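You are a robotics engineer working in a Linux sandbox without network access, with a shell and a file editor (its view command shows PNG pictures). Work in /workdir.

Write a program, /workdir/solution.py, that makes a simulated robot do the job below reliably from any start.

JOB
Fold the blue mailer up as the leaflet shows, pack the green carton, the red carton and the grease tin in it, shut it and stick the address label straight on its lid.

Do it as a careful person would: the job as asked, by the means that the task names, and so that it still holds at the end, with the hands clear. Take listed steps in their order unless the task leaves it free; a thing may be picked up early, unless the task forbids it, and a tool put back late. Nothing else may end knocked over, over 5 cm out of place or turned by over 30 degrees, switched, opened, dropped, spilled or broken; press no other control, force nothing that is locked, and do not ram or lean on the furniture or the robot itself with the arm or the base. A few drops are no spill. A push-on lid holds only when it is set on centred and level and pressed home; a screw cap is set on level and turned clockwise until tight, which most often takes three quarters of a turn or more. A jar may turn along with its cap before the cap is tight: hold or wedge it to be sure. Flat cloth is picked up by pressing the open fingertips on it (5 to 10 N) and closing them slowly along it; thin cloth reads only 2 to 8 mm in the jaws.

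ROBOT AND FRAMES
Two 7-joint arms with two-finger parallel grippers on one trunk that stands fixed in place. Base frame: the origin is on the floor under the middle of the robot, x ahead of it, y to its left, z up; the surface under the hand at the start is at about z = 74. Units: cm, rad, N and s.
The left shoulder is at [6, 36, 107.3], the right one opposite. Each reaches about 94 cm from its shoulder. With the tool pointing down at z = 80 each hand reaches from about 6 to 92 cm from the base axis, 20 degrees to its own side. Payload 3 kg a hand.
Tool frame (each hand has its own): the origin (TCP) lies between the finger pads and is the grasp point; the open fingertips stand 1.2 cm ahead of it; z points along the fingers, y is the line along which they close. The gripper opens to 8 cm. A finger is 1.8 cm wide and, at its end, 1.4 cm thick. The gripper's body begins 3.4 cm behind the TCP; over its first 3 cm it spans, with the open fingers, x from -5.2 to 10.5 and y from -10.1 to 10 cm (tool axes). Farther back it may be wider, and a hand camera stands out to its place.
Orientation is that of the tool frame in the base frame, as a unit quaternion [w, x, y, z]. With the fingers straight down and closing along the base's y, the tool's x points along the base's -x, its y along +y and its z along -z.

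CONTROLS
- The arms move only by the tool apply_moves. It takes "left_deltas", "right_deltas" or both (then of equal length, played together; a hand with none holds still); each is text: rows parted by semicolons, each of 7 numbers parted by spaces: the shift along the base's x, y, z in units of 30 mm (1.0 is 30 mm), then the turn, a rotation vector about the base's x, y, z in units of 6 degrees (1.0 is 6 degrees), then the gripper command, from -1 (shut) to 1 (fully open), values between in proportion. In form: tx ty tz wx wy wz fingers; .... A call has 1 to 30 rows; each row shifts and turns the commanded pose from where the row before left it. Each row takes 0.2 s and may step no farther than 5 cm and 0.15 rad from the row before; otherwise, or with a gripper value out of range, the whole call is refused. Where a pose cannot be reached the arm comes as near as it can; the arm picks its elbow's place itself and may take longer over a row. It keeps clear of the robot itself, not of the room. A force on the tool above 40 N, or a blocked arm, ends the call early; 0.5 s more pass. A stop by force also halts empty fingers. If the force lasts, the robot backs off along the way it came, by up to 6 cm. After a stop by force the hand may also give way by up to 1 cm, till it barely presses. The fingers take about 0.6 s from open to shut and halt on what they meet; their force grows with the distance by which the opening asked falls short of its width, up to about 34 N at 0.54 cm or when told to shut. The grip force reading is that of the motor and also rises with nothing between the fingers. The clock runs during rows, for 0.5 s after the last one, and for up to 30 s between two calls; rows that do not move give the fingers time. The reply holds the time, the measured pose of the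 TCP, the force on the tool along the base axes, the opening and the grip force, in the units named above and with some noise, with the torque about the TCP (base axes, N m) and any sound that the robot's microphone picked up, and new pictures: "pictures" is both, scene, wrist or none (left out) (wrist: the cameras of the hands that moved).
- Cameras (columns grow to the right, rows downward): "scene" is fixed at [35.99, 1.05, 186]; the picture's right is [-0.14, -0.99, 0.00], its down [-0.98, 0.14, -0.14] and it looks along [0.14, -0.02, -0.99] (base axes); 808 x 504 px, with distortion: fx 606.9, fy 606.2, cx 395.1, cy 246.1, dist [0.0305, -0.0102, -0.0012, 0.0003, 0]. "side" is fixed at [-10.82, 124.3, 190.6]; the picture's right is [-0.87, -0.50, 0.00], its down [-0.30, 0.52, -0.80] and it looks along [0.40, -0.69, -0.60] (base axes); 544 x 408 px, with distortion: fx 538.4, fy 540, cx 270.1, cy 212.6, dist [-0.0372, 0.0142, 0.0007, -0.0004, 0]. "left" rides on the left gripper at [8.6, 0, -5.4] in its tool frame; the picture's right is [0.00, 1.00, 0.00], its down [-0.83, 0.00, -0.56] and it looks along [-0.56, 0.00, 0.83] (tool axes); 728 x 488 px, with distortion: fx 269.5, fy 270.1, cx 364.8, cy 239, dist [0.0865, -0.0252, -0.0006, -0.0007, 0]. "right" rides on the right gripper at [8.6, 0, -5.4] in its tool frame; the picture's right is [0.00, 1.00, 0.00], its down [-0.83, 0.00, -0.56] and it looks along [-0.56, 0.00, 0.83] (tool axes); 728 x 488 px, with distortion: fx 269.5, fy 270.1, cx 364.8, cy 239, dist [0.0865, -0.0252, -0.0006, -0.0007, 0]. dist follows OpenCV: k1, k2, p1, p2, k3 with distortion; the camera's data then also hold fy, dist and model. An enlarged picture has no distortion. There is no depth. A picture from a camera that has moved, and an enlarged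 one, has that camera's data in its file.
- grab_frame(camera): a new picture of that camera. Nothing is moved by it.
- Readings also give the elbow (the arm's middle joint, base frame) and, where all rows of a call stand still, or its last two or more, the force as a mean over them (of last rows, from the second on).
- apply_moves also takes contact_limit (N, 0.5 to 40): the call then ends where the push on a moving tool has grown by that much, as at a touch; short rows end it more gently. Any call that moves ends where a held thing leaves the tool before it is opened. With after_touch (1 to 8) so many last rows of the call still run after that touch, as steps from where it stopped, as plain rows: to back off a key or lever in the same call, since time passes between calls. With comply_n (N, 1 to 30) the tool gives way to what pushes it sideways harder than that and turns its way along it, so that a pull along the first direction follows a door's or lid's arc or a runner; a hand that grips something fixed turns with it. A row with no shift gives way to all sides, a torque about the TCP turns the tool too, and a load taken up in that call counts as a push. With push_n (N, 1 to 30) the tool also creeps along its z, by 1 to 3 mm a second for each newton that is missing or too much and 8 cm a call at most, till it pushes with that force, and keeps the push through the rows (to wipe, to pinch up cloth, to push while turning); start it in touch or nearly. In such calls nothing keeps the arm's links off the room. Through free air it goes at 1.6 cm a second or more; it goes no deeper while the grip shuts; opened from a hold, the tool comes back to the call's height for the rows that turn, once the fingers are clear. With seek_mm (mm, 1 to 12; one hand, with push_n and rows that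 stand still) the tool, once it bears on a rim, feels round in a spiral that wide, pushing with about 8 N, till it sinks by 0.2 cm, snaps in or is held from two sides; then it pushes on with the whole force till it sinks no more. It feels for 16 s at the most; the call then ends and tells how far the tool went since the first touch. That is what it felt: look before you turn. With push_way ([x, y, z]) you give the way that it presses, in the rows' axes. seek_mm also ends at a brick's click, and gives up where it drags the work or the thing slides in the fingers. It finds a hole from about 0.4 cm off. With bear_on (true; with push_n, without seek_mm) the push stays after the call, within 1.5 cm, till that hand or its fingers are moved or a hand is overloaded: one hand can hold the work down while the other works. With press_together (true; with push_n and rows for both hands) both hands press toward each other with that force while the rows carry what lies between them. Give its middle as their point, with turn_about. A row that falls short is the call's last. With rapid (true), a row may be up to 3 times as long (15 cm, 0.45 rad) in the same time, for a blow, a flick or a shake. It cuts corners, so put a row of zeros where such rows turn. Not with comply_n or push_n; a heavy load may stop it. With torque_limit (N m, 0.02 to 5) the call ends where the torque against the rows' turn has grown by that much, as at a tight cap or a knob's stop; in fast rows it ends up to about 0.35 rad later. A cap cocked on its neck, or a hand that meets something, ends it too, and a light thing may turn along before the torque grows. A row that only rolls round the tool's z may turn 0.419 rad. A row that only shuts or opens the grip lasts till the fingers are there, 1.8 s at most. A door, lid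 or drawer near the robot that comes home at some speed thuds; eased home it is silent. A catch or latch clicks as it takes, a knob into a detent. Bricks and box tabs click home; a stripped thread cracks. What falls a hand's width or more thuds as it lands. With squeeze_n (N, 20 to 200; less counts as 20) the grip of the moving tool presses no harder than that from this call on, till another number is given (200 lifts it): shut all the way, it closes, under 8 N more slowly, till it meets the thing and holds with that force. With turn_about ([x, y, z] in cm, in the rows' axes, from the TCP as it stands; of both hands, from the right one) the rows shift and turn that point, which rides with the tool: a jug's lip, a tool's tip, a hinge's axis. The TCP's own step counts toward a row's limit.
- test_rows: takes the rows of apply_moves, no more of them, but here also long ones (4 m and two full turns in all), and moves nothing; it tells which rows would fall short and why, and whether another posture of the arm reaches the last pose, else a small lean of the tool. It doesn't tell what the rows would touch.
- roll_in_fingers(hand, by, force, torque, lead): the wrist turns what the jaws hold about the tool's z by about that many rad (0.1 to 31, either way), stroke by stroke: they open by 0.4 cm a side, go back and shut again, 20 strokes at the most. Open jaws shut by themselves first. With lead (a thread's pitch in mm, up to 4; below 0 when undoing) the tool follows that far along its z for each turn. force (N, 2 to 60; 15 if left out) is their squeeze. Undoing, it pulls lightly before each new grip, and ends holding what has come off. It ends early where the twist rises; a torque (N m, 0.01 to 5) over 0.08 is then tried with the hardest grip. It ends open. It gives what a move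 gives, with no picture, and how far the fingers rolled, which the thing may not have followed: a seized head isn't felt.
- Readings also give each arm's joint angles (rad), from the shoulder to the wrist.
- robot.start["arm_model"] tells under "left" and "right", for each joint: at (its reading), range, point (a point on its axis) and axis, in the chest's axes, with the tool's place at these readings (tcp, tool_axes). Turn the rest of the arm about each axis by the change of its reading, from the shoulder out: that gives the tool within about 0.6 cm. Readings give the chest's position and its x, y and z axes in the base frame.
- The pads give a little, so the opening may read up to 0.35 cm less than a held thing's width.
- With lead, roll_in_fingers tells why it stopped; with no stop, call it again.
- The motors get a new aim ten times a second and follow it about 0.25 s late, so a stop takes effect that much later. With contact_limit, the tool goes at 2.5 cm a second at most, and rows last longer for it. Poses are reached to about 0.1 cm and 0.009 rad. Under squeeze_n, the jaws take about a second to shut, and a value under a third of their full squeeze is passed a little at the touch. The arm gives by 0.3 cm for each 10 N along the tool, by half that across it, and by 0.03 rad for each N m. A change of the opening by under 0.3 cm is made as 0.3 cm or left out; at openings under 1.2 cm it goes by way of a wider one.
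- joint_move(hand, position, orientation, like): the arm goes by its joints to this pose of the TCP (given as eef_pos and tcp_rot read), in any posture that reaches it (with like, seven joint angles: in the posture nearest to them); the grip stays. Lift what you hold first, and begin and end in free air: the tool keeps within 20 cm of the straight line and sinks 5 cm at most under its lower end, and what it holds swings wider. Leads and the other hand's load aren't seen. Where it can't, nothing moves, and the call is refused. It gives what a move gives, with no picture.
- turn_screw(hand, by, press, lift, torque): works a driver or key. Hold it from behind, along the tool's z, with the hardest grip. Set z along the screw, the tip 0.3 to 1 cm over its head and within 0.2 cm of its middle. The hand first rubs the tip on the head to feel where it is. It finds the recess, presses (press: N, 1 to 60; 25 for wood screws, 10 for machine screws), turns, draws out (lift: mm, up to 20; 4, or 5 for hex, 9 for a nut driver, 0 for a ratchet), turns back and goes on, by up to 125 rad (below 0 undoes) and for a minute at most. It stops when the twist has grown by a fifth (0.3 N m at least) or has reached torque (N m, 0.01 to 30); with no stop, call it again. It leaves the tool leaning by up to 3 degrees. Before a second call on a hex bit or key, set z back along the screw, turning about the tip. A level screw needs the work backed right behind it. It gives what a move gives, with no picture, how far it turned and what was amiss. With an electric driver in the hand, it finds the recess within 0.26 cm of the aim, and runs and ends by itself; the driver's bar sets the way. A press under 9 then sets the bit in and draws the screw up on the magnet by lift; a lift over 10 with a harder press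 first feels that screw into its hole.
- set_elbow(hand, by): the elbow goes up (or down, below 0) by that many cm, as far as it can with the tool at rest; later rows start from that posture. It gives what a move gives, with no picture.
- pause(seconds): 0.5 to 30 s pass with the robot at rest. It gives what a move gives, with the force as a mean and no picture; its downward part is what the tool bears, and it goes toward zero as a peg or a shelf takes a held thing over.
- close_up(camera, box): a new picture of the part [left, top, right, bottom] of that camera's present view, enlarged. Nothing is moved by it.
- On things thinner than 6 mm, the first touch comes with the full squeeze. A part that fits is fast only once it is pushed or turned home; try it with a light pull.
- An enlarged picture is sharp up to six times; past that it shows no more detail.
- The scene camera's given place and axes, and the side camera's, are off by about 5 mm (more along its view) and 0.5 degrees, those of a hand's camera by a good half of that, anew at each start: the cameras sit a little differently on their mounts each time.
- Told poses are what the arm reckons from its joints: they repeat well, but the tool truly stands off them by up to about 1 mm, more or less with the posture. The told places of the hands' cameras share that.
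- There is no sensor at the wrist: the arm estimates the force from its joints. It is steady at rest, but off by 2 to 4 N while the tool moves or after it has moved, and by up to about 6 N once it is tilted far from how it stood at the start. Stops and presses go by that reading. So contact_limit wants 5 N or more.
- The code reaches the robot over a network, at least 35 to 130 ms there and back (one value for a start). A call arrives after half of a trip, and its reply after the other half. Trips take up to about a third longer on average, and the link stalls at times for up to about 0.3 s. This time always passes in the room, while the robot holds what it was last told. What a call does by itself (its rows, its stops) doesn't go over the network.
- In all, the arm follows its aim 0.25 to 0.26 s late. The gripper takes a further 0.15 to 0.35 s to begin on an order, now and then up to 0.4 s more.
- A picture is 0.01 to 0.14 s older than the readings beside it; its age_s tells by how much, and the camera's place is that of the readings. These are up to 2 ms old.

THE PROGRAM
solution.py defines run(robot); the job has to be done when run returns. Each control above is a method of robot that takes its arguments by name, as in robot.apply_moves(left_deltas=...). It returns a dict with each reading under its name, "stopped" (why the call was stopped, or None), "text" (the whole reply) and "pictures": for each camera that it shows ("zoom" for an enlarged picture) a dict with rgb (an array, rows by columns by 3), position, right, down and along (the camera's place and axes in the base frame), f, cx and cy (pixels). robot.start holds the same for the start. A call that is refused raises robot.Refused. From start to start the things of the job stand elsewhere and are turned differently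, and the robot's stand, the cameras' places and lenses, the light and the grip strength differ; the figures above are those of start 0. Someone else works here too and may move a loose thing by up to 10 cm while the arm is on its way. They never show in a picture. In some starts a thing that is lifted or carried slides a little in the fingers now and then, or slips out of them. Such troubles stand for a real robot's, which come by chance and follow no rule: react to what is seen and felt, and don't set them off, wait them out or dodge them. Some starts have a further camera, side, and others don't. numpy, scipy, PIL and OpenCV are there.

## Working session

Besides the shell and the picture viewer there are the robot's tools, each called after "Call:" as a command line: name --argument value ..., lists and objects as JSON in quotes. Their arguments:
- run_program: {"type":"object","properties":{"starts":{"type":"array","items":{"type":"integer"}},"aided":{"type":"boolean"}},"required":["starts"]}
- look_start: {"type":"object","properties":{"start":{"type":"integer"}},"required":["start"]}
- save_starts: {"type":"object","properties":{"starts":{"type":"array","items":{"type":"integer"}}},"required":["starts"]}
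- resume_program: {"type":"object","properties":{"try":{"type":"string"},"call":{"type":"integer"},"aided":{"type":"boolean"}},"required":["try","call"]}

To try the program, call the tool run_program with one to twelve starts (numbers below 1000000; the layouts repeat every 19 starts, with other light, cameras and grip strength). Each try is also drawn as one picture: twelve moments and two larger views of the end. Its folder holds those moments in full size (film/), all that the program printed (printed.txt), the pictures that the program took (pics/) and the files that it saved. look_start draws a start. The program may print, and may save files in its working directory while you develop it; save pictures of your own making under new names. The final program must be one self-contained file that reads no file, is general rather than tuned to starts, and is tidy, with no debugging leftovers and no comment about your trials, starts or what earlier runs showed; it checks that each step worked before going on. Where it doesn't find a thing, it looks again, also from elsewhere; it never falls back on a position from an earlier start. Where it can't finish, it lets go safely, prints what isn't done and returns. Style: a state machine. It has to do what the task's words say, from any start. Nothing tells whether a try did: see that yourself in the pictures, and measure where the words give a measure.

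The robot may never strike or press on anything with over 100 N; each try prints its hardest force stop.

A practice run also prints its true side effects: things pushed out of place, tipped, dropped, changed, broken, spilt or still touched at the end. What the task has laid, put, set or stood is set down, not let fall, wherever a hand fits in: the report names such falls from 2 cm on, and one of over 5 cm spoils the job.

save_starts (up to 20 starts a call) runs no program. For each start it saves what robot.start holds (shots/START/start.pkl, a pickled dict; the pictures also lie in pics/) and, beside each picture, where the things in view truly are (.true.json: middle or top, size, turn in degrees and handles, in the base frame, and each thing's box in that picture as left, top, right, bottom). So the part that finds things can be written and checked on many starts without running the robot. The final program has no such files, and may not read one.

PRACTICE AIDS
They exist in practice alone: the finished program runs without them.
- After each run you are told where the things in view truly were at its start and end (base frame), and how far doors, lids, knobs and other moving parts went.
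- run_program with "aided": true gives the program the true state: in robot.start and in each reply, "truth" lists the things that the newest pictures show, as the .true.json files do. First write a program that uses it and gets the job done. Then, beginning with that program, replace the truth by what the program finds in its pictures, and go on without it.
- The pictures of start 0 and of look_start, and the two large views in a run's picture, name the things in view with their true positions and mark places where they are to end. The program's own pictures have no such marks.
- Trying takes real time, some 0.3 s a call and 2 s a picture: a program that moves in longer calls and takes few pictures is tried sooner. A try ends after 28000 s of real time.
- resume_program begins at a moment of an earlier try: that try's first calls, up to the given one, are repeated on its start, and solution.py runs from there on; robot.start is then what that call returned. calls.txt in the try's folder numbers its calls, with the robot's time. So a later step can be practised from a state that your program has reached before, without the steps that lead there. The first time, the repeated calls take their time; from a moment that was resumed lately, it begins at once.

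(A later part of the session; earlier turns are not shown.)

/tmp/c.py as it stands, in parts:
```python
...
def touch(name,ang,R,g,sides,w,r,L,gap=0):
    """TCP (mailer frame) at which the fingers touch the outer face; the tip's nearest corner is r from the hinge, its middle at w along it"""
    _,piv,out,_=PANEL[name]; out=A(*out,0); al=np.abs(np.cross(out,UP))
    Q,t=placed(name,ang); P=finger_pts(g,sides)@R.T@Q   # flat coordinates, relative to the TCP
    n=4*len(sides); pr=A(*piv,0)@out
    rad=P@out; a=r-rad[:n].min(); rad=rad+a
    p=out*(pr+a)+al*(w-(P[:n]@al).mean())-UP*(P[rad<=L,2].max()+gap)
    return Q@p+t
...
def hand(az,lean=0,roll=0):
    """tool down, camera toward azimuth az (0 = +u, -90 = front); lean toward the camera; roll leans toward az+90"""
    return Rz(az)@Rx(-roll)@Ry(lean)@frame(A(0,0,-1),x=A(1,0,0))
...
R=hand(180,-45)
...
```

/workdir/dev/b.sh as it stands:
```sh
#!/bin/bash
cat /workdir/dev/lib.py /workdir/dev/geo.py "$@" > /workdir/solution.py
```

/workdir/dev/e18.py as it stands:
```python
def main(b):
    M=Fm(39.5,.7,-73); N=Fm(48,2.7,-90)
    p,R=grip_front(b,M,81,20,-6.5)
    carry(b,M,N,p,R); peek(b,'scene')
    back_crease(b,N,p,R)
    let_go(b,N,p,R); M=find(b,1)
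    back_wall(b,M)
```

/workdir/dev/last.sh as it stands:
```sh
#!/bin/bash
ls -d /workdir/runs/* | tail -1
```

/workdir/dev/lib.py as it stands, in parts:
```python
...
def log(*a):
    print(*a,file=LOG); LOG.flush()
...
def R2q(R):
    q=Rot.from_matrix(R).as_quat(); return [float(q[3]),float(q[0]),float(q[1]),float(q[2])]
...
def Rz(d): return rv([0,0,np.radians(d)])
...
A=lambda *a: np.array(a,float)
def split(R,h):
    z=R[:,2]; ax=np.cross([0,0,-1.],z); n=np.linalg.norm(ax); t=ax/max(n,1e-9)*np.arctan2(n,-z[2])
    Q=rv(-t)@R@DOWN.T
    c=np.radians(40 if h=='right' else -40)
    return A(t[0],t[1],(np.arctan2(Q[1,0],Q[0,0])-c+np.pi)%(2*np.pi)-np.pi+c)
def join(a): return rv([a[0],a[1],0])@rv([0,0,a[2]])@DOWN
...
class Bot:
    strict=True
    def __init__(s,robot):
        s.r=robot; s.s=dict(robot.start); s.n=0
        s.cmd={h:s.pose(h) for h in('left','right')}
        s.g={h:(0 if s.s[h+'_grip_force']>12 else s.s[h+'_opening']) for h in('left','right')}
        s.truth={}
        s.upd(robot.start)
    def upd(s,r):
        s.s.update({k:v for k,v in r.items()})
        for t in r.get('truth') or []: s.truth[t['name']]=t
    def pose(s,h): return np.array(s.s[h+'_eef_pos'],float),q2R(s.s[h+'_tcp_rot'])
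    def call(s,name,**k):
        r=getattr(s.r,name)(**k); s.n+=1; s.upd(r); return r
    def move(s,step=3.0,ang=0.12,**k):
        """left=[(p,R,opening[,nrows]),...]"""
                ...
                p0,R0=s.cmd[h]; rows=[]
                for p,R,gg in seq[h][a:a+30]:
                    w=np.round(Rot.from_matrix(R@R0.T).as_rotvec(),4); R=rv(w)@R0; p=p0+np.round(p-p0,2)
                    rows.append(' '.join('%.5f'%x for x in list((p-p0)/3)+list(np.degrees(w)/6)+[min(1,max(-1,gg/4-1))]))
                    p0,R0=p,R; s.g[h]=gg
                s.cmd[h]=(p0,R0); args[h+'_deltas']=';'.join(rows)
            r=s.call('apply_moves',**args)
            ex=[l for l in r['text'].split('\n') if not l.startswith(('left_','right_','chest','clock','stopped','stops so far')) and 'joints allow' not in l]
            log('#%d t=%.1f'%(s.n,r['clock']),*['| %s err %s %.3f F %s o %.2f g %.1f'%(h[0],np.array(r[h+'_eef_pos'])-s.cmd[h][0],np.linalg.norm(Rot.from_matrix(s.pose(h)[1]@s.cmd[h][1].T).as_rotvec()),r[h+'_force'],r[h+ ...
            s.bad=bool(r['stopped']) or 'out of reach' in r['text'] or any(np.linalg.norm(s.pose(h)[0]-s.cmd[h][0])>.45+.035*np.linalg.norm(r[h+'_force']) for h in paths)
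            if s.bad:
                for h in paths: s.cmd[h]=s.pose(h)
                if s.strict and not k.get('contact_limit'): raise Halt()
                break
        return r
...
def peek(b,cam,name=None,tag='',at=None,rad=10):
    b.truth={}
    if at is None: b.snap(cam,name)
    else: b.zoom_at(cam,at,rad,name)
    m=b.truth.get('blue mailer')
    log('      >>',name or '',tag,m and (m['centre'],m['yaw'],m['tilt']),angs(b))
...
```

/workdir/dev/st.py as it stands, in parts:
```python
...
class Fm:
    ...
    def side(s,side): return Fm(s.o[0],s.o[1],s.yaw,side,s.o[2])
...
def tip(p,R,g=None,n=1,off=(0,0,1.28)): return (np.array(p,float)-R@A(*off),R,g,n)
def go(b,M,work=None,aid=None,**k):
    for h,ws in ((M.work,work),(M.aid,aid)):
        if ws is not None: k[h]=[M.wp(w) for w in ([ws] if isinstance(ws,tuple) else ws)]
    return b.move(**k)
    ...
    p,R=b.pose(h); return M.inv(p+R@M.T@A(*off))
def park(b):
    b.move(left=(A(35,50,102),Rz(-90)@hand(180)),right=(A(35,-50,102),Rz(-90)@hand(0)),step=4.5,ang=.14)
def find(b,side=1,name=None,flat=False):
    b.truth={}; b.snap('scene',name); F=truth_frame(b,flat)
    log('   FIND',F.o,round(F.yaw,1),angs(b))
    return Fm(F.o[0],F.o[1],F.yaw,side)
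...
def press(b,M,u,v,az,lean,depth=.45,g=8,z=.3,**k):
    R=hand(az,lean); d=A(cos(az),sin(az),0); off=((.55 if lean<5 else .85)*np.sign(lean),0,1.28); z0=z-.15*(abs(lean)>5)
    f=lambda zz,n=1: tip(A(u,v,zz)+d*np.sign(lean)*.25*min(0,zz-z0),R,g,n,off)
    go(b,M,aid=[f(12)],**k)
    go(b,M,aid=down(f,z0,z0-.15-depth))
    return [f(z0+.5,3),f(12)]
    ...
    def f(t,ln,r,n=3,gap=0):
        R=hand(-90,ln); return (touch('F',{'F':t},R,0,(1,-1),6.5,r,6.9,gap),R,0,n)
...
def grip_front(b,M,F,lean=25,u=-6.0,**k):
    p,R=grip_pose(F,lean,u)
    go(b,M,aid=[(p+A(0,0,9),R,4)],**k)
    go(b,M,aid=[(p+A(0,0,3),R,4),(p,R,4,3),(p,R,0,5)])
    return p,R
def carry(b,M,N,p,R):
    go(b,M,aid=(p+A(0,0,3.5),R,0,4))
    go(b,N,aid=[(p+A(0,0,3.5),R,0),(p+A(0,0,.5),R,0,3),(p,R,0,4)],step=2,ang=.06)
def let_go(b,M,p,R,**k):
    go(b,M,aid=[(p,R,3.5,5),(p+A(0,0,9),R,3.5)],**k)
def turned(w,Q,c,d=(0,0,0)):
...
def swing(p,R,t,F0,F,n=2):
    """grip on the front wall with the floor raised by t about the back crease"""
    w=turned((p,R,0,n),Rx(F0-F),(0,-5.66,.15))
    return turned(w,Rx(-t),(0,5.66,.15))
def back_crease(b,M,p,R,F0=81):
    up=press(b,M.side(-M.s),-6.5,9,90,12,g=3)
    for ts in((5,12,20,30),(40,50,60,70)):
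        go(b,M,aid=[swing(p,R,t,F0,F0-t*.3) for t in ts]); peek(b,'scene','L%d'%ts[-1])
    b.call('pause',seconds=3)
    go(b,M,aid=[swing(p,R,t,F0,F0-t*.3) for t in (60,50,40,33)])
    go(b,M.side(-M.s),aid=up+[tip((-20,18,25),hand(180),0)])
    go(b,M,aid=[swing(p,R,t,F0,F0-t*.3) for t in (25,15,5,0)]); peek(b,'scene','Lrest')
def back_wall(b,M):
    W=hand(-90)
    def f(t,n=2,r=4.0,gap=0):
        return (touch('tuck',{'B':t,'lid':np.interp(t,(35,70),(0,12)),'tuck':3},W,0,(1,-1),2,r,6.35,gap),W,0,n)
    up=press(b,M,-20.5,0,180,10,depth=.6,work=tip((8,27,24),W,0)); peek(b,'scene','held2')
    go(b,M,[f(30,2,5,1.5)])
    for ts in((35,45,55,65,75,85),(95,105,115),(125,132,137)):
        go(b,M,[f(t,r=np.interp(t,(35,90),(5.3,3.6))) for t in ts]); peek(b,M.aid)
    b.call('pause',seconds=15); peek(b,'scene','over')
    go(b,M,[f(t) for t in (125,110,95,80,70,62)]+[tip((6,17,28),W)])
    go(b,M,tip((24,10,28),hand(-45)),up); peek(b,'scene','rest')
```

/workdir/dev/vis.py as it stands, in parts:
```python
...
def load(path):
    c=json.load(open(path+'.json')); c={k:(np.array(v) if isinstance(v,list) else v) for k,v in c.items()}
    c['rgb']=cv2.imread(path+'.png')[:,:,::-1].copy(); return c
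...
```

```bash
cd /workdir && python3 - <<'E'
import pickle
s=pickle.load(open('shots/0/start.pkl','rb'))
print(s['arm_model']['right'])
print([k for k in s])
for i in range(19):
    s=pickle.load(open(f'shots/{i}/start.pkl','rb'))
    print(i,s['left_joint angles'],s['right_joint angles'],s['chest position'],s['arm_model']['left']['point'][0])
E
```

```text
{'at': [0.36006, 0.12671, 0.08884, 1.91742, -0.01134, 1.09694, 0.45326], 'range': [[-2.86234, 2.86234], [-1.72788, 1.72788], [-2.86234, 2.86234], [0.10472, 3.03687], [-2.86234, 2.86234], [-0.57596, 3.12414], [-3.64774, 2.07694]], 'point': [[6.0, -36.0, 0.0], [6.0, -36.0, 0.0], [9.74, -34.59, 31.35], [17.11, -31.04, 30.31], [51.26, -14.49, 20.17], [51.26, -14.49, 20.17], [59.17, -10.62, 9.48]], 'axis': [[0.0, 0.0, 1.0], [-0.3523, 0.9359, 0.0], [0.1183, 0.0445, 0.992], [-0.4333, 0.9012, 0.0112], [0.8002, 0.3904, -0.4554], [-0.438, 0.899, 0.0011], [0.0005, 0.0014, -1.0]], 'slides': [False, False, False, False, False, False, False], 'tcp': [59.18, -10.61, -0.52], 'tool_axes': [[-1.0, -0.0002, -0.0005], [-0.0002, 1.0, 0.0014], [0.0005, 0.0014, -1.0]]}
['stopped', 'text', 'clock', 'left_eef_pos', 'left_tcp_rot', 'left_force', 'left_torque', 'left_opening', 'left_grip_force', 'left_joint angles', 'left_elbow', 'right_eef_pos', 'right_tcp_rot', 'right_force', 'right_torque', 'right_opening', 'right_grip_force', 'right_joint angles', 'right_elbow', 'chest position', 'chest axes', 'pictures', 'arm_model']
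0 [-0.005, -0.37, 0.072, 2.679, 0.035, 0.833, 0.037] [0.36, 0.127, 0.089, 1.918, -0.012, 1.098, 0.454] [-0.0, 0.0, 107.3] [6.0, 36.0, 0.0]
1 [-0.117, -0.072, 0.028, 2.325, 0.0, 0.888, -0.093] [0.314, 0.017, 0.077, 2.19, 0.0, 0.937, 0.389] [-0.0, 0.01, 107.3] [6.0, 36.0, 0.0]
2 [0.131, 0.056, 0.108, 2.117, -0.007, 0.969, 0.244] [0.194, 0.131, 0.103, 1.944, -0.016, 1.066, 0.304] [-0.0, 0.0, 107.3] [6.0, 36.0, 0.0]
3 [-0.248, -0.435, 0.045, 2.564, 0.023, 1.012, -0.218] [0.442, 0.307, 0.087, 1.724, -0.03, 1.11, 0.536] [0.0, 0.0, 107.3] [6.0, 36.0, 0.0]
4 [0.093, -0.518, 0.099, 2.62, 0.058, 1.038, 0.15] [0.283, 0.332, 0.086, 1.733, -0.031, 1.077, 0.377] [0.0, -0.01, 107.3] [6.0, 36.0, 0.0]
5 [0.047, -0.588, 0.012, 2.677, 0.009, 1.052, 0.054] [0.482, 0.356, 0.086, 1.744, -0.035, 1.044, 0.578] [-0.01, -0.01, 107.32] [6.0, 36.0, 0.0]
6 [-0.162, -0.269, 0.03, 2.34, 0.01, 1.068, -0.138] [0.539, -0.007, 0.075, 2.278, 0.0, 0.871, 0.613] [-0.01, -0.02, 107.29] [6.0, 36.0, 0.0]
7 [-0.26, -0.356, 0.023, 2.695, 0.01, 0.805, -0.246] [0.236, -0.106, 0.354, 2.236, 0.044, 1.005, 0.564] [0.0, -0.0, 107.3] [6.0, 36.0, 0.0]
8 [-0.005, -0.312, 0.07, 2.621, 0.028, 0.833, 0.042] [0.438, 0.01, 0.129, 2.203, -0.003, 0.927, 0.567] [0.01, 0.01, 107.3] [6.0, 36.0, 0.0]
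9 [-0.173, -0.096, 0.01, 2.421, 0.002, 0.815, -0.164] [-0.08, -0.066, 0.698, 2.197, 0.049, 0.995, 0.59] [0.0, -0.02, 107.3] [6.0, 36.0, 0.0]
10 [0.082, 0.087, 0.08, 2.208, -0.009, 0.846, 0.169] [0.316, -0.051, 0.08, 2.262, 0.005, 0.932, 0.391] [0.01, 0.0, 107.33] [6.0, 36.0, 0.0]
11 [0.079, -0.485, 0.075, 2.662, 0.042, 0.965, 0.122] [0.421, 0.066, 0.082, 2.121, -0.005, 0.955, 0.506] [0.01, -0.0, 107.31] [6.0, 36.0, 0.0]
12 [0.152, -0.291, 0.141, 2.522, 0.051, 0.909, 0.257] [0.389, -0.106, 0.094, 2.304, 0.01, 0.944, 0.475] [-0.0, -0.01, 107.32] [6.0, 36.0, 0.0]
13 [0.096, 0.164, 0.087, 2.077, -0.017, 0.901, 0.194] [0.222, -0.222, 0.122, 2.431, 0.035, 0.93, 0.318] [0.02, -0.0, 107.29] [6.0, 36.0, 0.0]
14 [0.07, -0.396, 0.077, 2.594, 0.038, 0.944, 0.12] [0.564, 0.023, 0.084, 2.215, -0.003, 0.904, 0.649] [0.01, -0.0, 107.31] [6.0, 36.0, 0.0]
15 [0.091, -0.065, 0.04, 2.25, 0.003, 0.958, 0.129] [0.353, -0.164, 0.099, 2.328, 0.019, 0.977, 0.44] [0.01, 0.0, 107.31] [6.0, 36.0, 0.0]
16 [0.094, -0.339, 0.101, 2.63, 0.045, 0.848, 0.161] [0.546, -0.269, 0.161, 2.361, 0.049, 1.045, 0.677] [-0.01, -0.02, 107.29] [6.0, 36.0, 0.0]
17 [-0.286, -0.435, 0.03, 2.679, 0.016, 0.897, -0.269] [0.517, -0.058, 0.079, 2.279, 0.005, 0.922, 0.59] [-0.01, 0.0, 107.3] [6.0, 36.0, 0.0]
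18 [0.087, -0.375, 0.124, 2.517, 0.054, 1.002, 0.175] [0.302, -0.099, 0.093, 2.155, 0.01, 1.086, 0.389] [0.02, 0.01, 107.31] [6.0, 36.0, 0.0]
```

```bash
cd /workdir && python3 - <<'E'
s=open('/workdir/dev/lib.py').read()
s=s.replace("np.radians(40 if h=='right' else -40)","np.radians(75 if h=='right' else -75)")
s=s.replace("'| %s err %s %.3f F %s o %.2f g %.1f'%(h[0],np.array(r[h+'_eef_pos'])-s.cmd[h][0],np.linalg.norm(Rot.from_matrix(s.pose(h)[1]@s.cmd[h][1].T).as_rotvec()),r[h+'_force'],r[h+'_opening'],r[h+'_grip_force'])",
"'| %s e%.2f F%d,%d,%d o%.2f el%d,%d'%(h[0],np.linalg.norm(np.array(r[h+'_eef_pos'])-s.cmd[h][0]),*np.round(r[h+'_force']),r[h+'_opening'],*r[h+'_elbow'][:2])+(' j'+','.join('%.1f'%x for x in r[h+'_joint angles']) if s.joints else '')")
s=s.replace("    strict=True\n","    strict=True; joints=False\n")
open('/workdir/dev/lib.py','w').write(s)
s=open('/workdir/dev/st.py').read()
s=s.replace("""    go(b,M,aid=[(p,R,3.5,5),(p+A(0,0,9),R,3.5)],**k)""","""    go(b,M,aid=(p,R,3.5)); peek(b,'scene')
    go(b,M,aid=[(p-R[:,2]*3,R,3.5,3),(p+A(0,0,9),R,3.5)],**k)""")
s=s.replace("W=hand(-90)\n    def f(t,n=2,r=4.0","W=hand(0,12)\n    def f(t,n=2,r=4.0").replace("W,0,(1,-1),2,r,6.35,gap)","W,0,(1,-1),3,r,6.35,gap)")
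open('/workdir/dev/st.py','w').write(s)
E
sed -i 's/^def main(b):/def main(b):\n    b.joints=True/' dev/e18.py; dev/b.sh dev/st.py dev/e18.py
```

```text
(no output)
```

Call:
resume_program --try "043_start0" --call 18 --aided true

```text
start 0: the program ran to its end; ended at 129 s after 29 calls; force stops 1, the hardest at 40 N; side effects: order box flap is still touched; order box left inner is still touched; order box left front ear is still touched; picture: runs/047_start0/film.png
truly, at the start (base frame, cm): blue mailer middle [46.0, 2.7, 74.1], turned -73.0 degrees; green carton middle [63.1, 35.1, 75.6], turned -100.0 degrees; blue mailer inside top [46.3, 2.9, 74.3], turned -73.0 degrees; red carton middle [55.4, 36.4, 75.6], turned -100.0 degrees; grease tin middle [47.9, 37.7, 75.6], turned -100.0 degrees; address label middle [48.1, -36.6, 81.5], turned -85.0 degrees; order board middle [55.2, 36.4, 74.4], turned -100.0 degrees; blue mailer left inner wall middle [39.8, 22.6, 74.1], turned to 0.0 degrees (shut 90.0, open 0.0); blue mailer left wall top middle [40.9, 19.0, 74.1], turned to 0.0 degrees (shut 90.0, open 0.0); blue mailer left back ear middle [50.9, 16.9, 74.1], turned to 0.0 degrees (shut 90.0, open 0.0); blue mailer left outer wall middle [42.0, 15.4, 74.1], turned to -0.0 degrees (shut 90.0, open 0.0); blue mailer left lid wing middle [59.8, 18.9, 74.1], turned to 0.0 degrees (shut 90.0, open 0.0); blue mailer right back ear middle [58.1, -6.1, 74.1], turned to 0.0 degrees (shut 90.0, open 0.0); blue mailer right wall top middle [51.0, -13.6, 74.1], turned to 0.0 degrees (shut 90.0, open 0.0); blue mailer right outer wall middle [49.9, -10.0, 74.1], turned to -0.0 degrees (shut 90.0, open 0.0); blue mailer right inner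 wall middle [52.2, -17.1, 74.1], turned to 0.0 degrees (shut 90.0, open 0.0)
truly, at the end (base frame, cm): blue mailer middle [37.2, 6.0, 74.3], turned -114.0 degrees; green carton middle [63.1, 35.1, 75.6], turned -100.0 degrees; blue mailer inside top [37.5, 5.8, 74.5], turned -114.0 degrees; red carton middle [55.4, 36.4, 75.6], turned -100.0 degrees; grease tin middle [47.9, 37.7, 75.6], turned -100.0 degrees; address label middle [48.1, -36.6, 81.5], turned -85.0 degrees; blue mailer left wall top middle [44.0, 21.7, 74.2], turned to -0.2 degrees (shut 90.0, open 0.0); blue mailer left inner wall middle [45.5, 25.1, 74.2], turned to 0.1 degrees (shut 90.0, open 0.0); blue mailer tuck flap middle [47.2, 2.0, 94.6], turned to 2.5 degrees (shut 90.0, open 0.0); blue mailer left outer wall middle [42.5, 18.2, 74.2], turned to 0.9 degrees (shut 90.0, open 0.0); blue mailer left back ear middle [48.1, 14.4, 77.3], turned to 0.0 degrees (shut 90.0, open 0.0); blue mailer left front ear middle [36.0, 19.6, 77.3], turned to -0.6 degrees (shut 90.0, open 0.0); blue mailer lid middle [45.5, 2.6, 86.2], turned to 4.8 degrees (shut 90.0, open 0.0); blue mailer left lid wing middle [50.0, 12.9, 86.0], turned to 0.0 degrees (shut 90.0, open 0.0); blue mailer right lid wing middle [41.0, -7.7, 86.4], turned to 0.5 degrees (shut 90.0, open 0.0); order board middle [55.2, 36.4, 74.4], turned -100.0 degrees
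truly, parts that move: blue mailer left inner wall turns from 90 (shut) to 0 (open) degrees: 0 at the start, 0 to 0.6 on the way, 0.1 at the end; blue mailer left wall top turns from 90 (shut) to 0 (open) degrees: 0 at the start, -0.6 to 0 on the way, -0.2 at the end; blue mailer left back ear turns from 90 (shut) to 0 (open) degrees: 0 at the start, 0 to 0 on the way, 0 at the end; blue mailer left outer wall turns from 90 (shut) to 0 (open) degrees: -0 at the start, -0 to 1 on the way, 0.9 at the end; blue mailer left lid wing turns from 90 (shut) to 0 (open) degrees: 0 at the start, 0 to 0 on the way, 0 at the end; blue mailer right back ear turns from 90 (shut) to 0 (open) degrees: 0 at the start, 0 to 0.6 on the way, 0.6 at the end; blue mailer right wall top turns from 90 (shut) to 0 (open) degrees: 0 at the start, 0 to 0 on the way, -0 at the end; blue mailer right outer wall turns from 90 (shut) to 0 (open) degrees: -0 at the start, -0 to 1.3 on the way, 0.4 at the end
```

```bash
cd /workdir && d=$(dev/last.sh); echo $d; cat $d/log.txt | cut -c1-200
```

```text
/workdir/runs/047_start0
#1 t=69.4 | l e0.07 F0,2,-2 o4.00 el-18,17 j-0.4,-1.2,1.6,2.8,1.8,1.0,-1.5 
#2 t=73.1 | l e0.08 F1,2,0 o0.29 el-14,13 j-0.6,-1.1,1.9,2.7,2.1,0.8,-1.6 
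#3 t=74.5 | l e0.06 F0,0,-3 o0.29 el-15,15 j-0.5,-1.1,1.8,2.7,2.0,0.8,-1.6 
#4 t=77.7 | l e0.09 F0,1,0 o0.29 el-3,6 j-1.0,-1.2,1.9,2.6,2.0,1.1,-2.2 
      >>   ([48.1, 2.7, 74.2], -90.0, 0) F=80.6 LF=-1.1 RF=-1.1
#6 t=82.7 | r e0.15 F1,0,0 o3.04 el25,-25 j0.4,0.5,0.1,1.9,0.1,0.9,-2.6 
#7 t=88.9 | r e0.75 F-3,-2,14 o3.02 el29,-23 j0.5,0.7,0.1,1.9,0.1,0.7,-2.7 
#8 t=91.1 | l e0.07 F-2,1,-3 o0.29 el5,6 j-1.3,-1.1,1.7,2.4,1.5,1.5,-2.0 
      >> L30  ([48.8, 2.7, 77.0], -90.0, 30) B=29.3 F=71.7 Ro=1 LF=-1.1
#10 t=93.4 | l e0.09 F-2,4,0 o0.29 el21,10 j-1.9,-1.1,1.9,1.8,1.3,2.0,-1.8 
      >> L70  ([51.8, 2.7, 79.5], -90.0, 69) B=68.6 F=61.1 Ro=1.1 lid=0.5 RB=0.6 LF=-1.1 RF=-1.1 Rw=0.5
#13 t=99.3 | l e0.07 F4,0,0 o0.29 el6,6 j-1.3,-1.1,1.7,2.3,1.5,1.5,-2.0 
#14 t=105.5 | r e0.10 F0,0,-1 o0.00 el23,-33 j-0.1,0.3,0.4,1.8,-0.1,1.0,-1.2 
#15 t=107.7 | l e0.04 F1,1,0 o0.29 el-3,6 j-1.0,-1.2,1.9,2.6,2.0,1.1,-2.2 
      >> Lrest  ([48.0, 2.7, 74.2], -90.0, 0) B=28.9 F=80.5 Ro=0.5 LF=-1.1 RF=-1.1 Rw=0.5
#17 t=109.0 | l e0.04 F0,1,0 o3.47 el-3,6 j-1.0,-1.2,1.9,2.6,2.0,1.1,-2.2 
      >>   ([48.1, 2.7, 74.9], -90.0, 7) B=28.7 F=80.8 Ro=0.5 LF=-1.1 RF=-1.1 Rw=0.5
#19 t=111.0 | l e0.10 F0,1,-2 o3.47 el-6,9 j-0.9,-1.1,1.6,2.6,1.8,1.2,-2.1 
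   FIND [46.2  3.4 74. ] -86.6 B=28.7 F=76.1 LF=-1.1 RF=-1.1
#21 t=113.6 | l e0.17 F-1,2,-1 o7.99 el3,6 j-1.2,-1.1,1.6,2.6,1.5,1.3,-2.2 | r e0.18 F1,1,0 o0.00 el32,-29 j0.1,0.7,0.4,1.3,-0.1,1.1,-1.2 
#22 t=120.2 | l e0.76 F-4,3,20 o7.99 el8,4 j-1.4,-1.2,1.9,2.5,1.8,1.2,-2.3 
#23 t=121.0 | l e0.81 F-5,3,23 o7.99 el8,4 j-1.4,-1.2,1.9,2.5,1.8,1.2,-2.3 
      >> held2  ([45.7, 3.3, 74.2], -88.0, 0) B=27.7 F=76.1 LF=-1.1
#25 t=123.6 | r e0.14 F0,2,-1 o0.00 el36,-25 j0.3,1.1,0.4,1.0,-0.2,1.0,-1.1 
#26 t=127.6 | r e0.11 F2,0,0 o0.00 el19,-30 j0.1,0.2,0.6,2.1,0.1,0.7,-1.1 
      >>   ([45.6, 3.3, 74.2], -88.0, 0) Li=0.6 Lt=-0.6 lid=9.7 tuck=4 LF=-1.1 Rw=0.5
#28 t=128.9 | r e8.42 F0,1,0 o0.00 el16,-30 j0.1,0.1,0.6,2.2,0.1,0.7,-1.1 stopped in row 4 (left hand): the force on the tool passed its limit at 40 N (the readings are  the left forearm leant on some
HALT
      >> halt  ([37.2, 6.0, 74.3], -113.0, 1) Lo=1 lid=4.9 tuck=2.5 LF=-0.6 Rw=0.5
```

```bash
cd /workdir && python3 - <<'E'
s=open('/workdir/dev/st.py').read()
s=s[:s.index('def back_crease')]
s+='''def elbow(b,*hs):
    for h in hs:
        r=b.call('set_elbow',hand=h,by=40); log('elbow t=%.1f'%r['clock'],h,r[h+'_elbow'],np.array(r[h+'_joint angles']),np.array(r[h+'_eef_pos'])-b.cmd[h][0])
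def back_crease(b,M,p,R,F0=81):
    up=press(b,M.side(-M.s),-6.5,9.3,90,22,g=3)
    sw=lambda ts: [swing(p,R,t,F0,F0-t*.35) for t in ts]
    go(b,M,aid=sw((5,12,20,30,40,50,60,70,77,83))); peek(b,'scene','L')
    b.call('pause',seconds=10)
    go(b,M,aid=sw((72,60,50,44)))
    go(b,M.side(-M.s),aid=up+[tip((-20,18,25),hand(180),0)])
    go(b,M,aid=sw((35,25,15,5,0))); peek(b,'scene','Lrest')
def back_wall(b,M,p,R):
    W=hand(0,12)
    def f(t,n=2,r=4.0,gap=0):
        return (touch('tuck',{'B':t,'lid':np.interp(t,(40,80),(0,12)),'tuck':3},W,0,(1,-1),3,r,6.35,gap),W,0,n)
    go(b,M,[tip((8,27,24),W,0),f(36,2,5,1),f(42,3,5)])
    let_go(b,M,p,R)
    up=press(b,M,-20.5,0,180,10,depth=.6); peek(b,'scene','held2')
    for ts in((50,60,70,85),(95,105,115),(125,132,137)):
        go(b,M,[f(t,r=np.interp(t,(42,90),(5,3.6))) for t in ts]); peek(b,M.aid)
    b.call('pause',seconds=15); peek(b,'scene','over')
    go(b,M,[f(t) for t in (125,110,95,80,70,62)]+[tip((6,17,28),W)])
    go(b,M,tip((24,10,28),hand(0)),up); peek(b,'scene','rest')
'''
open('/workdir/dev/st.py','w').write(s)
E
cat > dev/e18.py <<'E'
def main(b):
    b.joints=True
    M=Fm(39.5,.7,-73); N=Fm(48,2.7,-90)
    p,R=grip_front(b,M,81,20,-6.5)
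    carry(b,M,N,p,R); elbow(b,'left','right'); peek(b,'scene')
    back_crease(b,N,p,R)
    back_wall(b,N,p,R)
E
dev/b.sh dev/st.py dev/e18.py
```

```text
(no output)
```

Call:
resume_program --try "043_start0" --call 18 --aided true

```text
start 0: the program ran to its end; ended at 138 s after 28 calls; force stops 1, the hardest at 40 N; side effects: order box flap is still touched; order box left inner is still touched; picture: runs/048_start0/film.png
truly, at the start (base frame, cm): blue mailer middle [46.0, 2.7, 74.1], turned -73.0 degrees; green carton middle [63.1, 35.1, 75.6], turned -100.0 degrees; blue mailer inside top [46.3, 2.9, 74.3], turned -73.0 degrees; red carton middle [55.4, 36.4, 75.6], turned -100.0 degrees; grease tin middle [47.9, 37.7, 75.6], turned -100.0 degrees; address label middle [48.1, -36.6, 81.5], turned -85.0 degrees; order board middle [55.2, 36.4, 74.4], turned -100.0 degrees; blue mailer left inner wall middle [39.8, 22.6, 74.1], turned to 0.0 degrees (shut 90.0, open 0.0); blue mailer left wall top middle [40.9, 19.0, 74.1], turned to 0.0 degrees (shut 90.0, open 0.0); blue mailer left back ear middle [50.9, 16.9, 74.1], turned to 0.0 degrees (shut 90.0, open 0.0); blue mailer left outer wall middle [42.0, 15.4, 74.1], turned to -0.0 degrees (shut 90.0, open 0.0); blue mailer left lid wing middle [59.8, 18.9, 74.1], turned to 0.0 degrees (shut 90.0, open 0.0); blue mailer right back ear middle [58.1, -6.1, 74.1], turned to 0.0 degrees (shut 90.0, open 0.0); blue mailer right wall top middle [51.0, -13.6, 74.1], turned to 0.0 degrees (shut 90.0, open 0.0); blue mailer right outer wall middle [49.9, -10.0, 74.1], turned to -0.0 degrees (shut 90.0, open 0.0); blue mailer right inner wall middle [52.2, -17.1, 74.1], turned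 to 0.0 degrees (shut 90.0, open 0.0)
truly, at the end (base frame, cm): blue mailer middle [41.5, 4.6, 74.2], turned -106.0 degrees; green carton middle [63.1, 35.1, 75.6], turned -100.0 degrees; blue mailer inside top [41.9, 4.5, 74.3], turned -106.0 degrees; red carton middle [55.4, 36.4, 75.6], turned -100.0 degrees; grease tin middle [47.9, 37.7, 75.6], turned -100.0 degrees; address label middle [48.1, -36.6, 81.5], turned -85.0 degrees; blue mailer left wall top middle [46.3, 21.0, 74.2], turned to -0.4 degrees (shut 90.0, open 0.0); blue mailer left inner wall middle [47.4, 24.6, 74.2], turned to 0.4 degrees (shut 90.0, open 0.0); blue mailer tuck flap middle [50.4, 2.0, 94.8], turned to 2.1 degrees (shut 90.0, open 0.0); blue mailer left outer wall middle [45.3, 17.4, 74.2], turned to 0.0 degrees (shut 90.0, open 0.0); blue mailer left back ear middle [51.1, 14.3, 77.4], turned to 0.1 degrees (shut 90.0, open 0.0); blue mailer left front ear middle [38.9, 17.9, 77.4], turned to -1.0 degrees (shut 90.0, open 0.0); blue mailer lid middle [49.3, 2.3, 86.3], turned to 5.1 degrees (shut 90.0, open 0.0); blue mailer right lid wing middle [46.1, -8.5, 86.3], turned to 0.4 degrees (shut 90.0, open 0.0); blue mailer left lid wing middle [52.4, 13.1, 86.3], turned to 0.1 degrees (shut 90.0, open 0.0); order board middle [55.2, 36.4, 74.4], turned -100.0 degrees
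truly, parts that move: blue mailer left inner wall turns from 90 (shut) to 0 (open) degrees: 0 at the start, 0 to 0.7 on the way, 0.4 at the end; blue mailer left wall top turns from 90 (shut) to 0 (open) degrees: 0 at the start, -0.6 to 0 on the way, -0.4 at the end; blue mailer left back ear turns from 90 (shut) to 0 (open) degrees: 0 at the start, 0 to 0.1 on the way, 0.1 at the end; blue mailer left outer wall turns from 90 (shut) to 0 (open) degrees: -0 at the start, -0 to 0.2 on the way, 0 at the end; blue mailer left lid wing turns from 90 (shut) to 0 (open) degrees: 0 at the start, 0 to 0.1 on the way, 0.1 at the end; blue mailer right back ear turns from 90 (shut) to 0 (open) degrees: 0 at the start, 0 to 0.6 on the way, 0.5 at the end; blue mailer right wall top turns from 90 (shut) to 0 (open) degrees: 0 at the start, 0 to 0 on the way, -0 at the end; blue mailer right outer wall turns from 90 (shut) to 0 (open) degrees: -0 at the start, -0 to 1.4 on the way, 0.5 at the end
```

```bash
cd /workdir && d=$(dev/last.sh); echo $d; cat $d/log.txt | cut -c1-200
```

```text
/workdir/runs/048_start0
#1 t=69.2 | l e0.10 F0,2,-3 o4.00 el-18,17 j-0.4,-1.2,1.6,2.8,1.8,1.0,-1.5 
#2 t=72.9 | l e0.09 F0,1,1 o0.29 el-14,13 j-0.6,-1.1,1.9,2.7,2.1,0.8,-1.6 
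#3 t=74.3 | l e0.09 F0,0,-3 o0.29 el-15,15 j-0.5,-1.1,1.8,2.7,2.0,0.8,-1.6 
#4 t=77.5 | l e0.07 F0,0,-1 o0.29 el-3,6 j-1.0,-1.2,1.9,2.6,2.0,1.1,-2.2 
elbow t=79.5 left [13.9, 18.32, 133.6] [-1.74 -0.41  2.52  2.5   1.8   0.35 -2.48] [ 0.05 -0.05 -0.02]
elbow t=80.4 right [-8.11, -35.7, 136.79] [-0.18 -0.69 -0.27  2.82 -0.2   1.   -1.86] [ 0.03 -0.05  0.04]
      >>   ([48.0, 2.8, 74.2], -90.0, 0) F=81 LF=-1.1 RF=-1.1
#8 t=85.5 | r e0.19 F0,-1,-1 o3.04 el28,-25 j0.4,0.6,0.1,1.7,0.1,1.2,-2.7 
#9 t=91.6 | r e0.80 F-4,-4,16 o3.04 el31,-23 j0.4,0.8,0.1,1.7,0.1,1.0,-2.7 
#10 t=96.2 | l e0.05 F-4,1,-1 o0.29 el27,18 j-2.3,-0.8,2.4,1.6,0.9,1.8,-1.6 
      >> L  ([53.0, 2.9, 79.8], -90.0, 82) B=81.6 F=53.3 Ro=1.4 lid=0.5 RB=0.6 LF=-1.1 RF=-1.1
#13 t=109.1 | l e0.07 F2,1,-1 o0.29 el16,20 j-1.8,-0.4,2.3,2.3,1.0,1.0,-1.7 
#14 t=115.0 | r e0.12 F0,0,0 o0.00 el22,-30 j0.4,0.3,-0.1,1.8,0.0,1.0,-1.3 
#15 t=117.6 | l e0.06 F0,1,1 o0.29 el12,17 j-1.6,-0.4,2.4,2.5,1.8,0.4,-2.5 
      >> Lrest  ([48.1, 2.8, 74.2], -90.0, 0) B=37.4 F=80.7 Ro=0.5 LF=-1.1 RF=-1.1
#17 t=120.9 | r e0.11 F0,0,2 o0.00 el31,-24 j0.4,0.8,0.0,1.4,0.2,0.9,-1.2 
#18 t=122.1 | l e0.06 F2,1,-1 o3.47 el12,17 j-1.6,-0.4,2.4,2.5,1.8,0.4,-2.5 
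      >>   ([47.9, 2.7, 74.1], -90.0, 0) B=42.5 F=80.7 LF=-1.1
#20 t=124.0 | l e0.09 F0,2,-3 o3.47 el11,28 j-1.5,-0.0,2.2,2.7,1.1,0.2,-1.9 
#21 t=125.5 | l e0.06 F0,0,0 o7.99 el14,28 j-1.7,-0.1,2.0,2.6,0.6,0.5,-1.8 
#22 t=132.1 | l e0.76 F-6,2,24 o7.99 el20,17 j-2.0,-0.6,2.4,2.4,1.3,0.5,-2.3 
#23 t=132.9 | l e0.81 F-6,2,24 o7.99 el20,17 j-2.0,-0.6,2.4,2.4,1.3,0.5,-2.3 
      >> held2  ([47.7, 2.8, 74.2], -90.0, 0) LF=-1
#25 t=136.2 | r e0.08 F1,0,1 o0.00 el18,-28 j0.5,0.2,0.1,2.1,0.2,0.7,-1.1 
      >>   ([47.7, 2.8, 74.1], -90.0, 0) Li=0.7 Lt=-0.6 lid=8.6 tuck=3.6 LF=-1
#27 t=137.4 | r e9.63 F-1,0,1 o0.00 el16,-28 j0.5,0.1,0.1,2.2,0.2,0.7,-1.1 stopped in row 3 (left hand): the force on the tool passed its limit at 40 N (the readings are  the left forearm leant on som
HALT
      >> halt  ([41.7, 4.5, 74.2], -106.0, 0) lid=5.2 tuck=2.1 LF=-1
```

```bash
cd /workdir && python3 - <<'E'
s=open('/workdir/dev/st.py').read()
a=s.index('def park'); z=s.index('def find')
s=s[:a]+'''HOME={'left':(A(42,48,102),Rz(-90)@hand(180)),'right':(A(42,-48,102),Rz(-90)@hand(0))}
def park(b,*hs):
    hs=hs or ('left','right')
    b.move(**{h:HOME[h] for h in hs},step=4.5,ang=.14)
    for h in hs:
        j=b.s[h+'_joint angles']
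        if abs(j[2])>.5 or abs(j[4])>.5:
            r=b.call('joint_move',hand=h,position=list(HOME[h][0]),orientation=R2q(HOME[h][1]),like=[-.3,-.4,0,2.6,0,.9,-1.9])
            log('joint_move t=%.1f'%r['clock'],h,np.array(j),np.array(r[h+'_joint angles']),np.array(r[h+'_eef_pos'])-b.cmd[h][0])
'''+s[z:]
open('/workdir/dev/st.py','w').write(s)
E
cat > dev/e18.py <<'E'
def main(b):
    b.joints=True
    park(b)
    M=Fm(39.5,.7,-73,-1); N=Fm(48,2.7,-90,-1)
    p,R=grip_front(b,M,81,0,-3)
    carry(b,M,N,p,R); let_go(b,N,p,R); park(b); N=find(b,1)
    p,R=grip_front(b,N,81,20,-6.5)
    back_crease(b,N,p,R)
    back_wall(b,N,p,R)
E
dev/b.sh dev/st.py dev/e18.py
```

```text
(no output)
```

Call:
resume_program --try "043_start0" --call 18 --aided true

```text
start 0: the program ran to its end; ended at 173 s after 41 calls; force stops 0; side effects: none; picture: runs/049_start0/film.png
truly, at the start (base frame, cm): blue mailer middle [46.0, 2.7, 74.1], turned -73.0 degrees; green carton middle [63.1, 35.1, 75.6], turned -100.0 degrees; blue mailer inside top [46.3, 2.9, 74.3], turned -73.0 degrees; red carton middle [55.4, 36.4, 75.6], turned -100.0 degrees; grease tin middle [47.9, 37.7, 75.6], turned -100.0 degrees; address label middle [48.1, -36.6, 81.5], turned -85.0 degrees; order board middle [55.2, 36.4, 74.4], turned -100.0 degrees; blue mailer left inner wall middle [39.8, 22.6, 74.1], turned to 0.0 degrees (shut 90.0, open 0.0); blue mailer left wall top middle [40.9, 19.0, 74.1], turned to 0.0 degrees (shut 90.0, open 0.0); blue mailer left back ear middle [50.9, 16.9, 74.1], turned to 0.0 degrees (shut 90.0, open 0.0); blue mailer left outer wall middle [42.0, 15.4, 74.1], turned to -0.0 degrees (shut 90.0, open 0.0); blue mailer left lid wing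 middle [59.8, 18.9, 74.1], turned to 0.0 degrees (shut 90.0, open 0.0); blue mailer right back ear middle [58.1, -6.1, 74.1], turned to 0.0 degrees (shut 90.0, open 0.0); blue mailer right wall top middle [51.0, -13.6, 74.1], turned to 0.0 degrees (shut 90.0, open 0.0); blue mailer right outer wall middle [49.9, -10.0, 74.1], turned to -0.0 degrees (shut 90.0, open 0.0); blue mailer right inner wall middle [52.2, -17.1, 74.1], turned to 0.0 degrees (shut 90.0, open 0.0)
truly, at the end (base frame, cm): blue mailer middle [47.5, 2.7, 74.1], turned -90.0 degrees; green carton middle [63.1, 35.1, 75.6], turned -100.0 degrees; blue mailer inside top [47.9, 2.7, 74.3], turned -90.0 degrees; red carton middle [55.4, 36.4, 75.6], turned -100.0 degrees; grease tin middle [47.9, 37.7, 75.6], turned -100.0 degrees; address label middle [48.1, -36.6, 81.5], turned -85.0 degrees; blue mailer left lid wing middle [55.6, 13.9, 86.3], turned to 0.1 degrees (shut 90.0, open 0.0); blue mailer left inner wall middle [47.7, 23.5, 74.1], turned to 0.4 degrees (shut 90.0, open 0.0); blue mailer left wall top middle [47.6, 19.8, 74.2], turned to -0.4 degrees (shut 90.0, open 0.0); blue mailer left back ear middle [54.0, 14.7, 77.4], turned to -1.2 degrees (shut 90.0, open 0.0); blue mailer left front ear middle [41.4, 14.8, 77.4], turned to -1.0 degrees (shut 90.0, open 0.0); blue mailer left outer wall middle [47.6, 16.0, 74.2], turned to 0.0 degrees (shut 90.0, open 0.0); order board middle [55.2, 36.4, 74.4], turned -100.0 degrees; blue mailer right lid wing middle [55.4, -8.6, 86.3], turned to 0.5 degrees (shut 90.0, open 0.0); blue mailer lid middle [55.5, 2.6, 86.3], turned to 1.3 degrees (shut 90.0, open 0.0); blue mailer back wall middle [53.8, 2.6, 77.5], turned to 78.5 degrees (shut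 90.0, open 0.0)
truly, parts that move: blue mailer left inner wall turns from 90 (shut) to 0 (open) degrees: 0 at the start, 0 to 0.6 on the way, 0.4 at the end; blue mailer left wall top turns from 90 (shut) to 0 (open) degrees: 0 at the start, -0.5 to 0 on the way, -0.4 at the end; blue mailer left back ear turns from 90 (shut) to 0 (open) degrees: 0 at the start, -2.8 to 0.2 on the way, -1.2 at the end; blue mailer left outer wall turns from 90 (shut) to 0 (open) degrees: -0 at the start, -0 to 0.1 on the way, 0 at the end; blue mailer left lid wing turns from 90 (shut) to 0 (open) degrees: 0 at the start, 0 to 0.1 on the way, 0.1 at the end; blue mailer right back ear turns from 90 (shut) to 0 (open) degrees: 0 at the start, 0 to 0.5 on the way, 0.5 at the end; blue mailer right wall top turns from 90 (shut) to 0 (open) degrees: 0 at the start, 0 to 0 on the way, -0 at the end; blue mailer right outer wall turns from 90 (shut) to 0 (open) degrees: -0 at the start, -0 to 1 on the way, 0.5 at the end
```

```bash
cd /workdir && d=$(dev/last.sh); echo $d; cat $d/log.txt | cut -c1-200
```

```text
/workdir/runs/049_start0
#1 t=65.0 | l e0.13 F0,-1,-2 o0.00 el-2,65 j1.0,-1.3,-1.1,2.6,-1.1,1.6,-1.0 | r e0.06 F1,0,0 o7.99 el-1,-37 j-0.1,-0.5,-0.2,2.7,-0.1,0.9,-1.8 
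joint_move t=67.9 left [ 1.04 -1.31 -1.14  2.57 -1.07  1.57 -1.04] [-0.26 -0.45 -0.06  2.67 -0.04  0.93 -1.86] [-0.    0.   -0.01]
#3 t=71.8 | r e0.15 F1,0,0 o4.00 el10,-30 j0.4,-0.0,0.5,2.7,-0.2,0.3,-0.8 
#4 t=75.2 | r e0.16 F-1,0,1 o0.27 el20,-26 j0.5,0.3,0.3,2.6,-1.0,0.2,-0.2 
#5 t=76.5 | r e0.14 F1,1,-1 o0.27 el17,-28 j0.3,0.2,0.4,2.7,-0.7,0.2,-0.4 
#6 t=79.5 | r e0.17 F0,1,-1 o0.27 el23,-25 j0.4,0.4,0.3,2.4,-0.8,0.3,-0.2 
#7 t=80.7 | r e0.09 F-1,2,0 o3.47 el23,-25 j0.4,0.4,0.3,2.4,-0.8,0.3,-0.2 
      >>   ([47.9, 2.8, 74.2], -90.0, 0) F=81 LF=-1.1 RF=-1.1
#9 t=82.6 | r e0.12 F0,0,0 o3.47 el16,-28 j0.3,0.2,0.5,2.4,-0.4,0.5,-0.4 
#10 t=85.7 | l e0.05 F0,1,-1 o0.00 el0,34 j-0.3,-0.5,-0.1,2.7,-0.0,0.9,-1.9 | r e0.16 F-1,0,-1 o3.47 el-1,-36 j-0.1,-0.5,-0.2,2.7,-0.1,0.9,-1.8 
   FIND [47.9   2.78 74.  ] -90.0 LF=-1.1
#12 t=89.2 | l e0.03 F0,1,-1 o4.00 el12,30 j0.5,0.0,0.2,2.7,1.1,0.2,-1.9 
#13 t=92.8 | l e0.03 F0,1,1 o0.29 el21,25 j0.5,0.4,0.3,2.5,1.8,0.1,-2.7 
#14 t=96.7 | r e0.12 F-1,-1,0 o2.97 el28,-26 j0.3,0.6,0.2,1.7,0.1,1.2,-2.7 
#15 t=102.9 | r e0.75 F-4,-3,15 o2.95 el32,-25 j0.3,0.8,0.2,1.7,0.0,1.0,-2.7 
#16 t=107.5 | l e0.05 F-2,1,0 o0.29 el30,28 j0.3,0.6,0.0,1.6,0.5,1.5,-1.3 
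      >> L  ([52.9, 2.8, 79.7], -90.0, 82) B=81.9 F=53 Ro=1 lid=0.5 RB=0.5 LF=-1.1 RF=-1.1 Rw=0.5
#19 t=120.4 | l e0.07 F3,0,-2 o0.29 el20,29 j0.4,0.3,0.1,2.3,0.6,0.8,-1.5 
#20 t=125.2 | r e0.13 F1,1,0 o0.00 el22,-30 j0.4,0.3,-0.1,1.8,0.0,1.0,-1.3 
#21 t=127.8 | l e0.07 F0,1,0 o0.29 el22,26 j0.4,0.4,0.4,2.5,1.8,0.0,-2.7 
      >> Lrest  ([47.9, 2.7, 74.2], -90.0, 0) B=37.3 F=80.5 Ro=0.5 LF=-1.1 RF=-1.1 Rw=0.5
#23 t=131.1 | r e0.10 F1,1,0 o0.00 el31,-23 j0.4,0.8,0.0,1.4,0.2,0.9,-1.2 
#24 t=132.5 | l e0.05 F0,1,-2 o3.47 el22,26 j0.4,0.4,0.4,2.5,1.8,0.0,-2.7 
      >>   ([47.8, 2.7, 74.1], -90.0, 0) B=42 F=81 LF=-1.1 Rw=0.5
#26 t=134.4 | l e0.05 F0,1,-2 o3.47 el12,30 j0.4,0.0,0.4,2.7,1.0,0.2,-1.9 
#27 t=136.0 | l e0.08 F-1,-1,-2 o7.96 el15,33 j0.2,0.1,0.1,2.6,0.4,0.4,-1.6 
#28 t=142.6 | l e0.77 F-4,4,18 o7.96 el26,32 j0.1,0.4,0.2,2.5,0.5,0.1,-1.8 
#29 t=143.3 | l e0.81 F-5,4,21 o7.96 el26,32 j0.1,0.4,0.2,2.5,0.5,0.1,-1.8 
      >> held2  ([47.5, 2.7, 74.2], -90.0, 0) LF=-1 Rw=0.5
#31 t=146.6 | r e0.12 F2,0,0 o0.00 el17,-27 j0.6,0.2,0.1,2.1,0.2,0.7,-1.1 
      >>   ([47.5, 2.7, 74.1], -91.0, 0) Li=0.6 Lt=-0.5 lid=8.3 tuck=3.5 LF=-1 Rw=0.5
#33 t=148.5 | r e0.07 F0,0,-1 o0.00 el12,-30 j0.6,0.0,0.1,2.4,0.3,0.6,-1.0 
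      >>   ([47.5, 2.7, 74.2], -91.0, 0) Li=0.6 Lt=-0.5 lid=7.6 tuck=3 LF=-1 Rw=0.5
#35 t=150.3 | r e0.09 F0,1,1 o0.00 el12,-28 j0.7,0.0,0.2,2.6,0.4,0.3,-1.0 
      >>   ([47.5, 2.7, 74.2], -91.0, 0) F=80.9 Li=0.6 Lt=-0.5 lid=12.5 tuck=3.2 LB=-1.4 LF=-1 Rw=0.5
      >> over  ([47.5, 2.7, 74.2], -91.0, 0) F=80.9 Li=0.6 Lt=-0.5 lid=11.6 tuck=3.2 LB=-2.8 LF=-1 Rw=0.5
#39 t=170.2 | r e0.11 F0,0,-2 o0.00 el22,-27 j0.5,0.4,0.0,1.7,0.2,1.0,-1.2 
#40 t=173.1 | l e0.04 F1,-1,-1 o7.96 el15,33 j0.1,0.1,0.2,2.6,0.4,0.4,-1.6 | r e0.04 F-1,0,0 o0.00 el14,-33 j0.4,0.0,-0.1,2.2,0.0,1.0,-1.3 
      >> rest  ([47.5, 2.7, 74.1], -90.0, 0) B=78.5 lid=1.3 LB=-1.2 LF=-1 Rw=0.5
```

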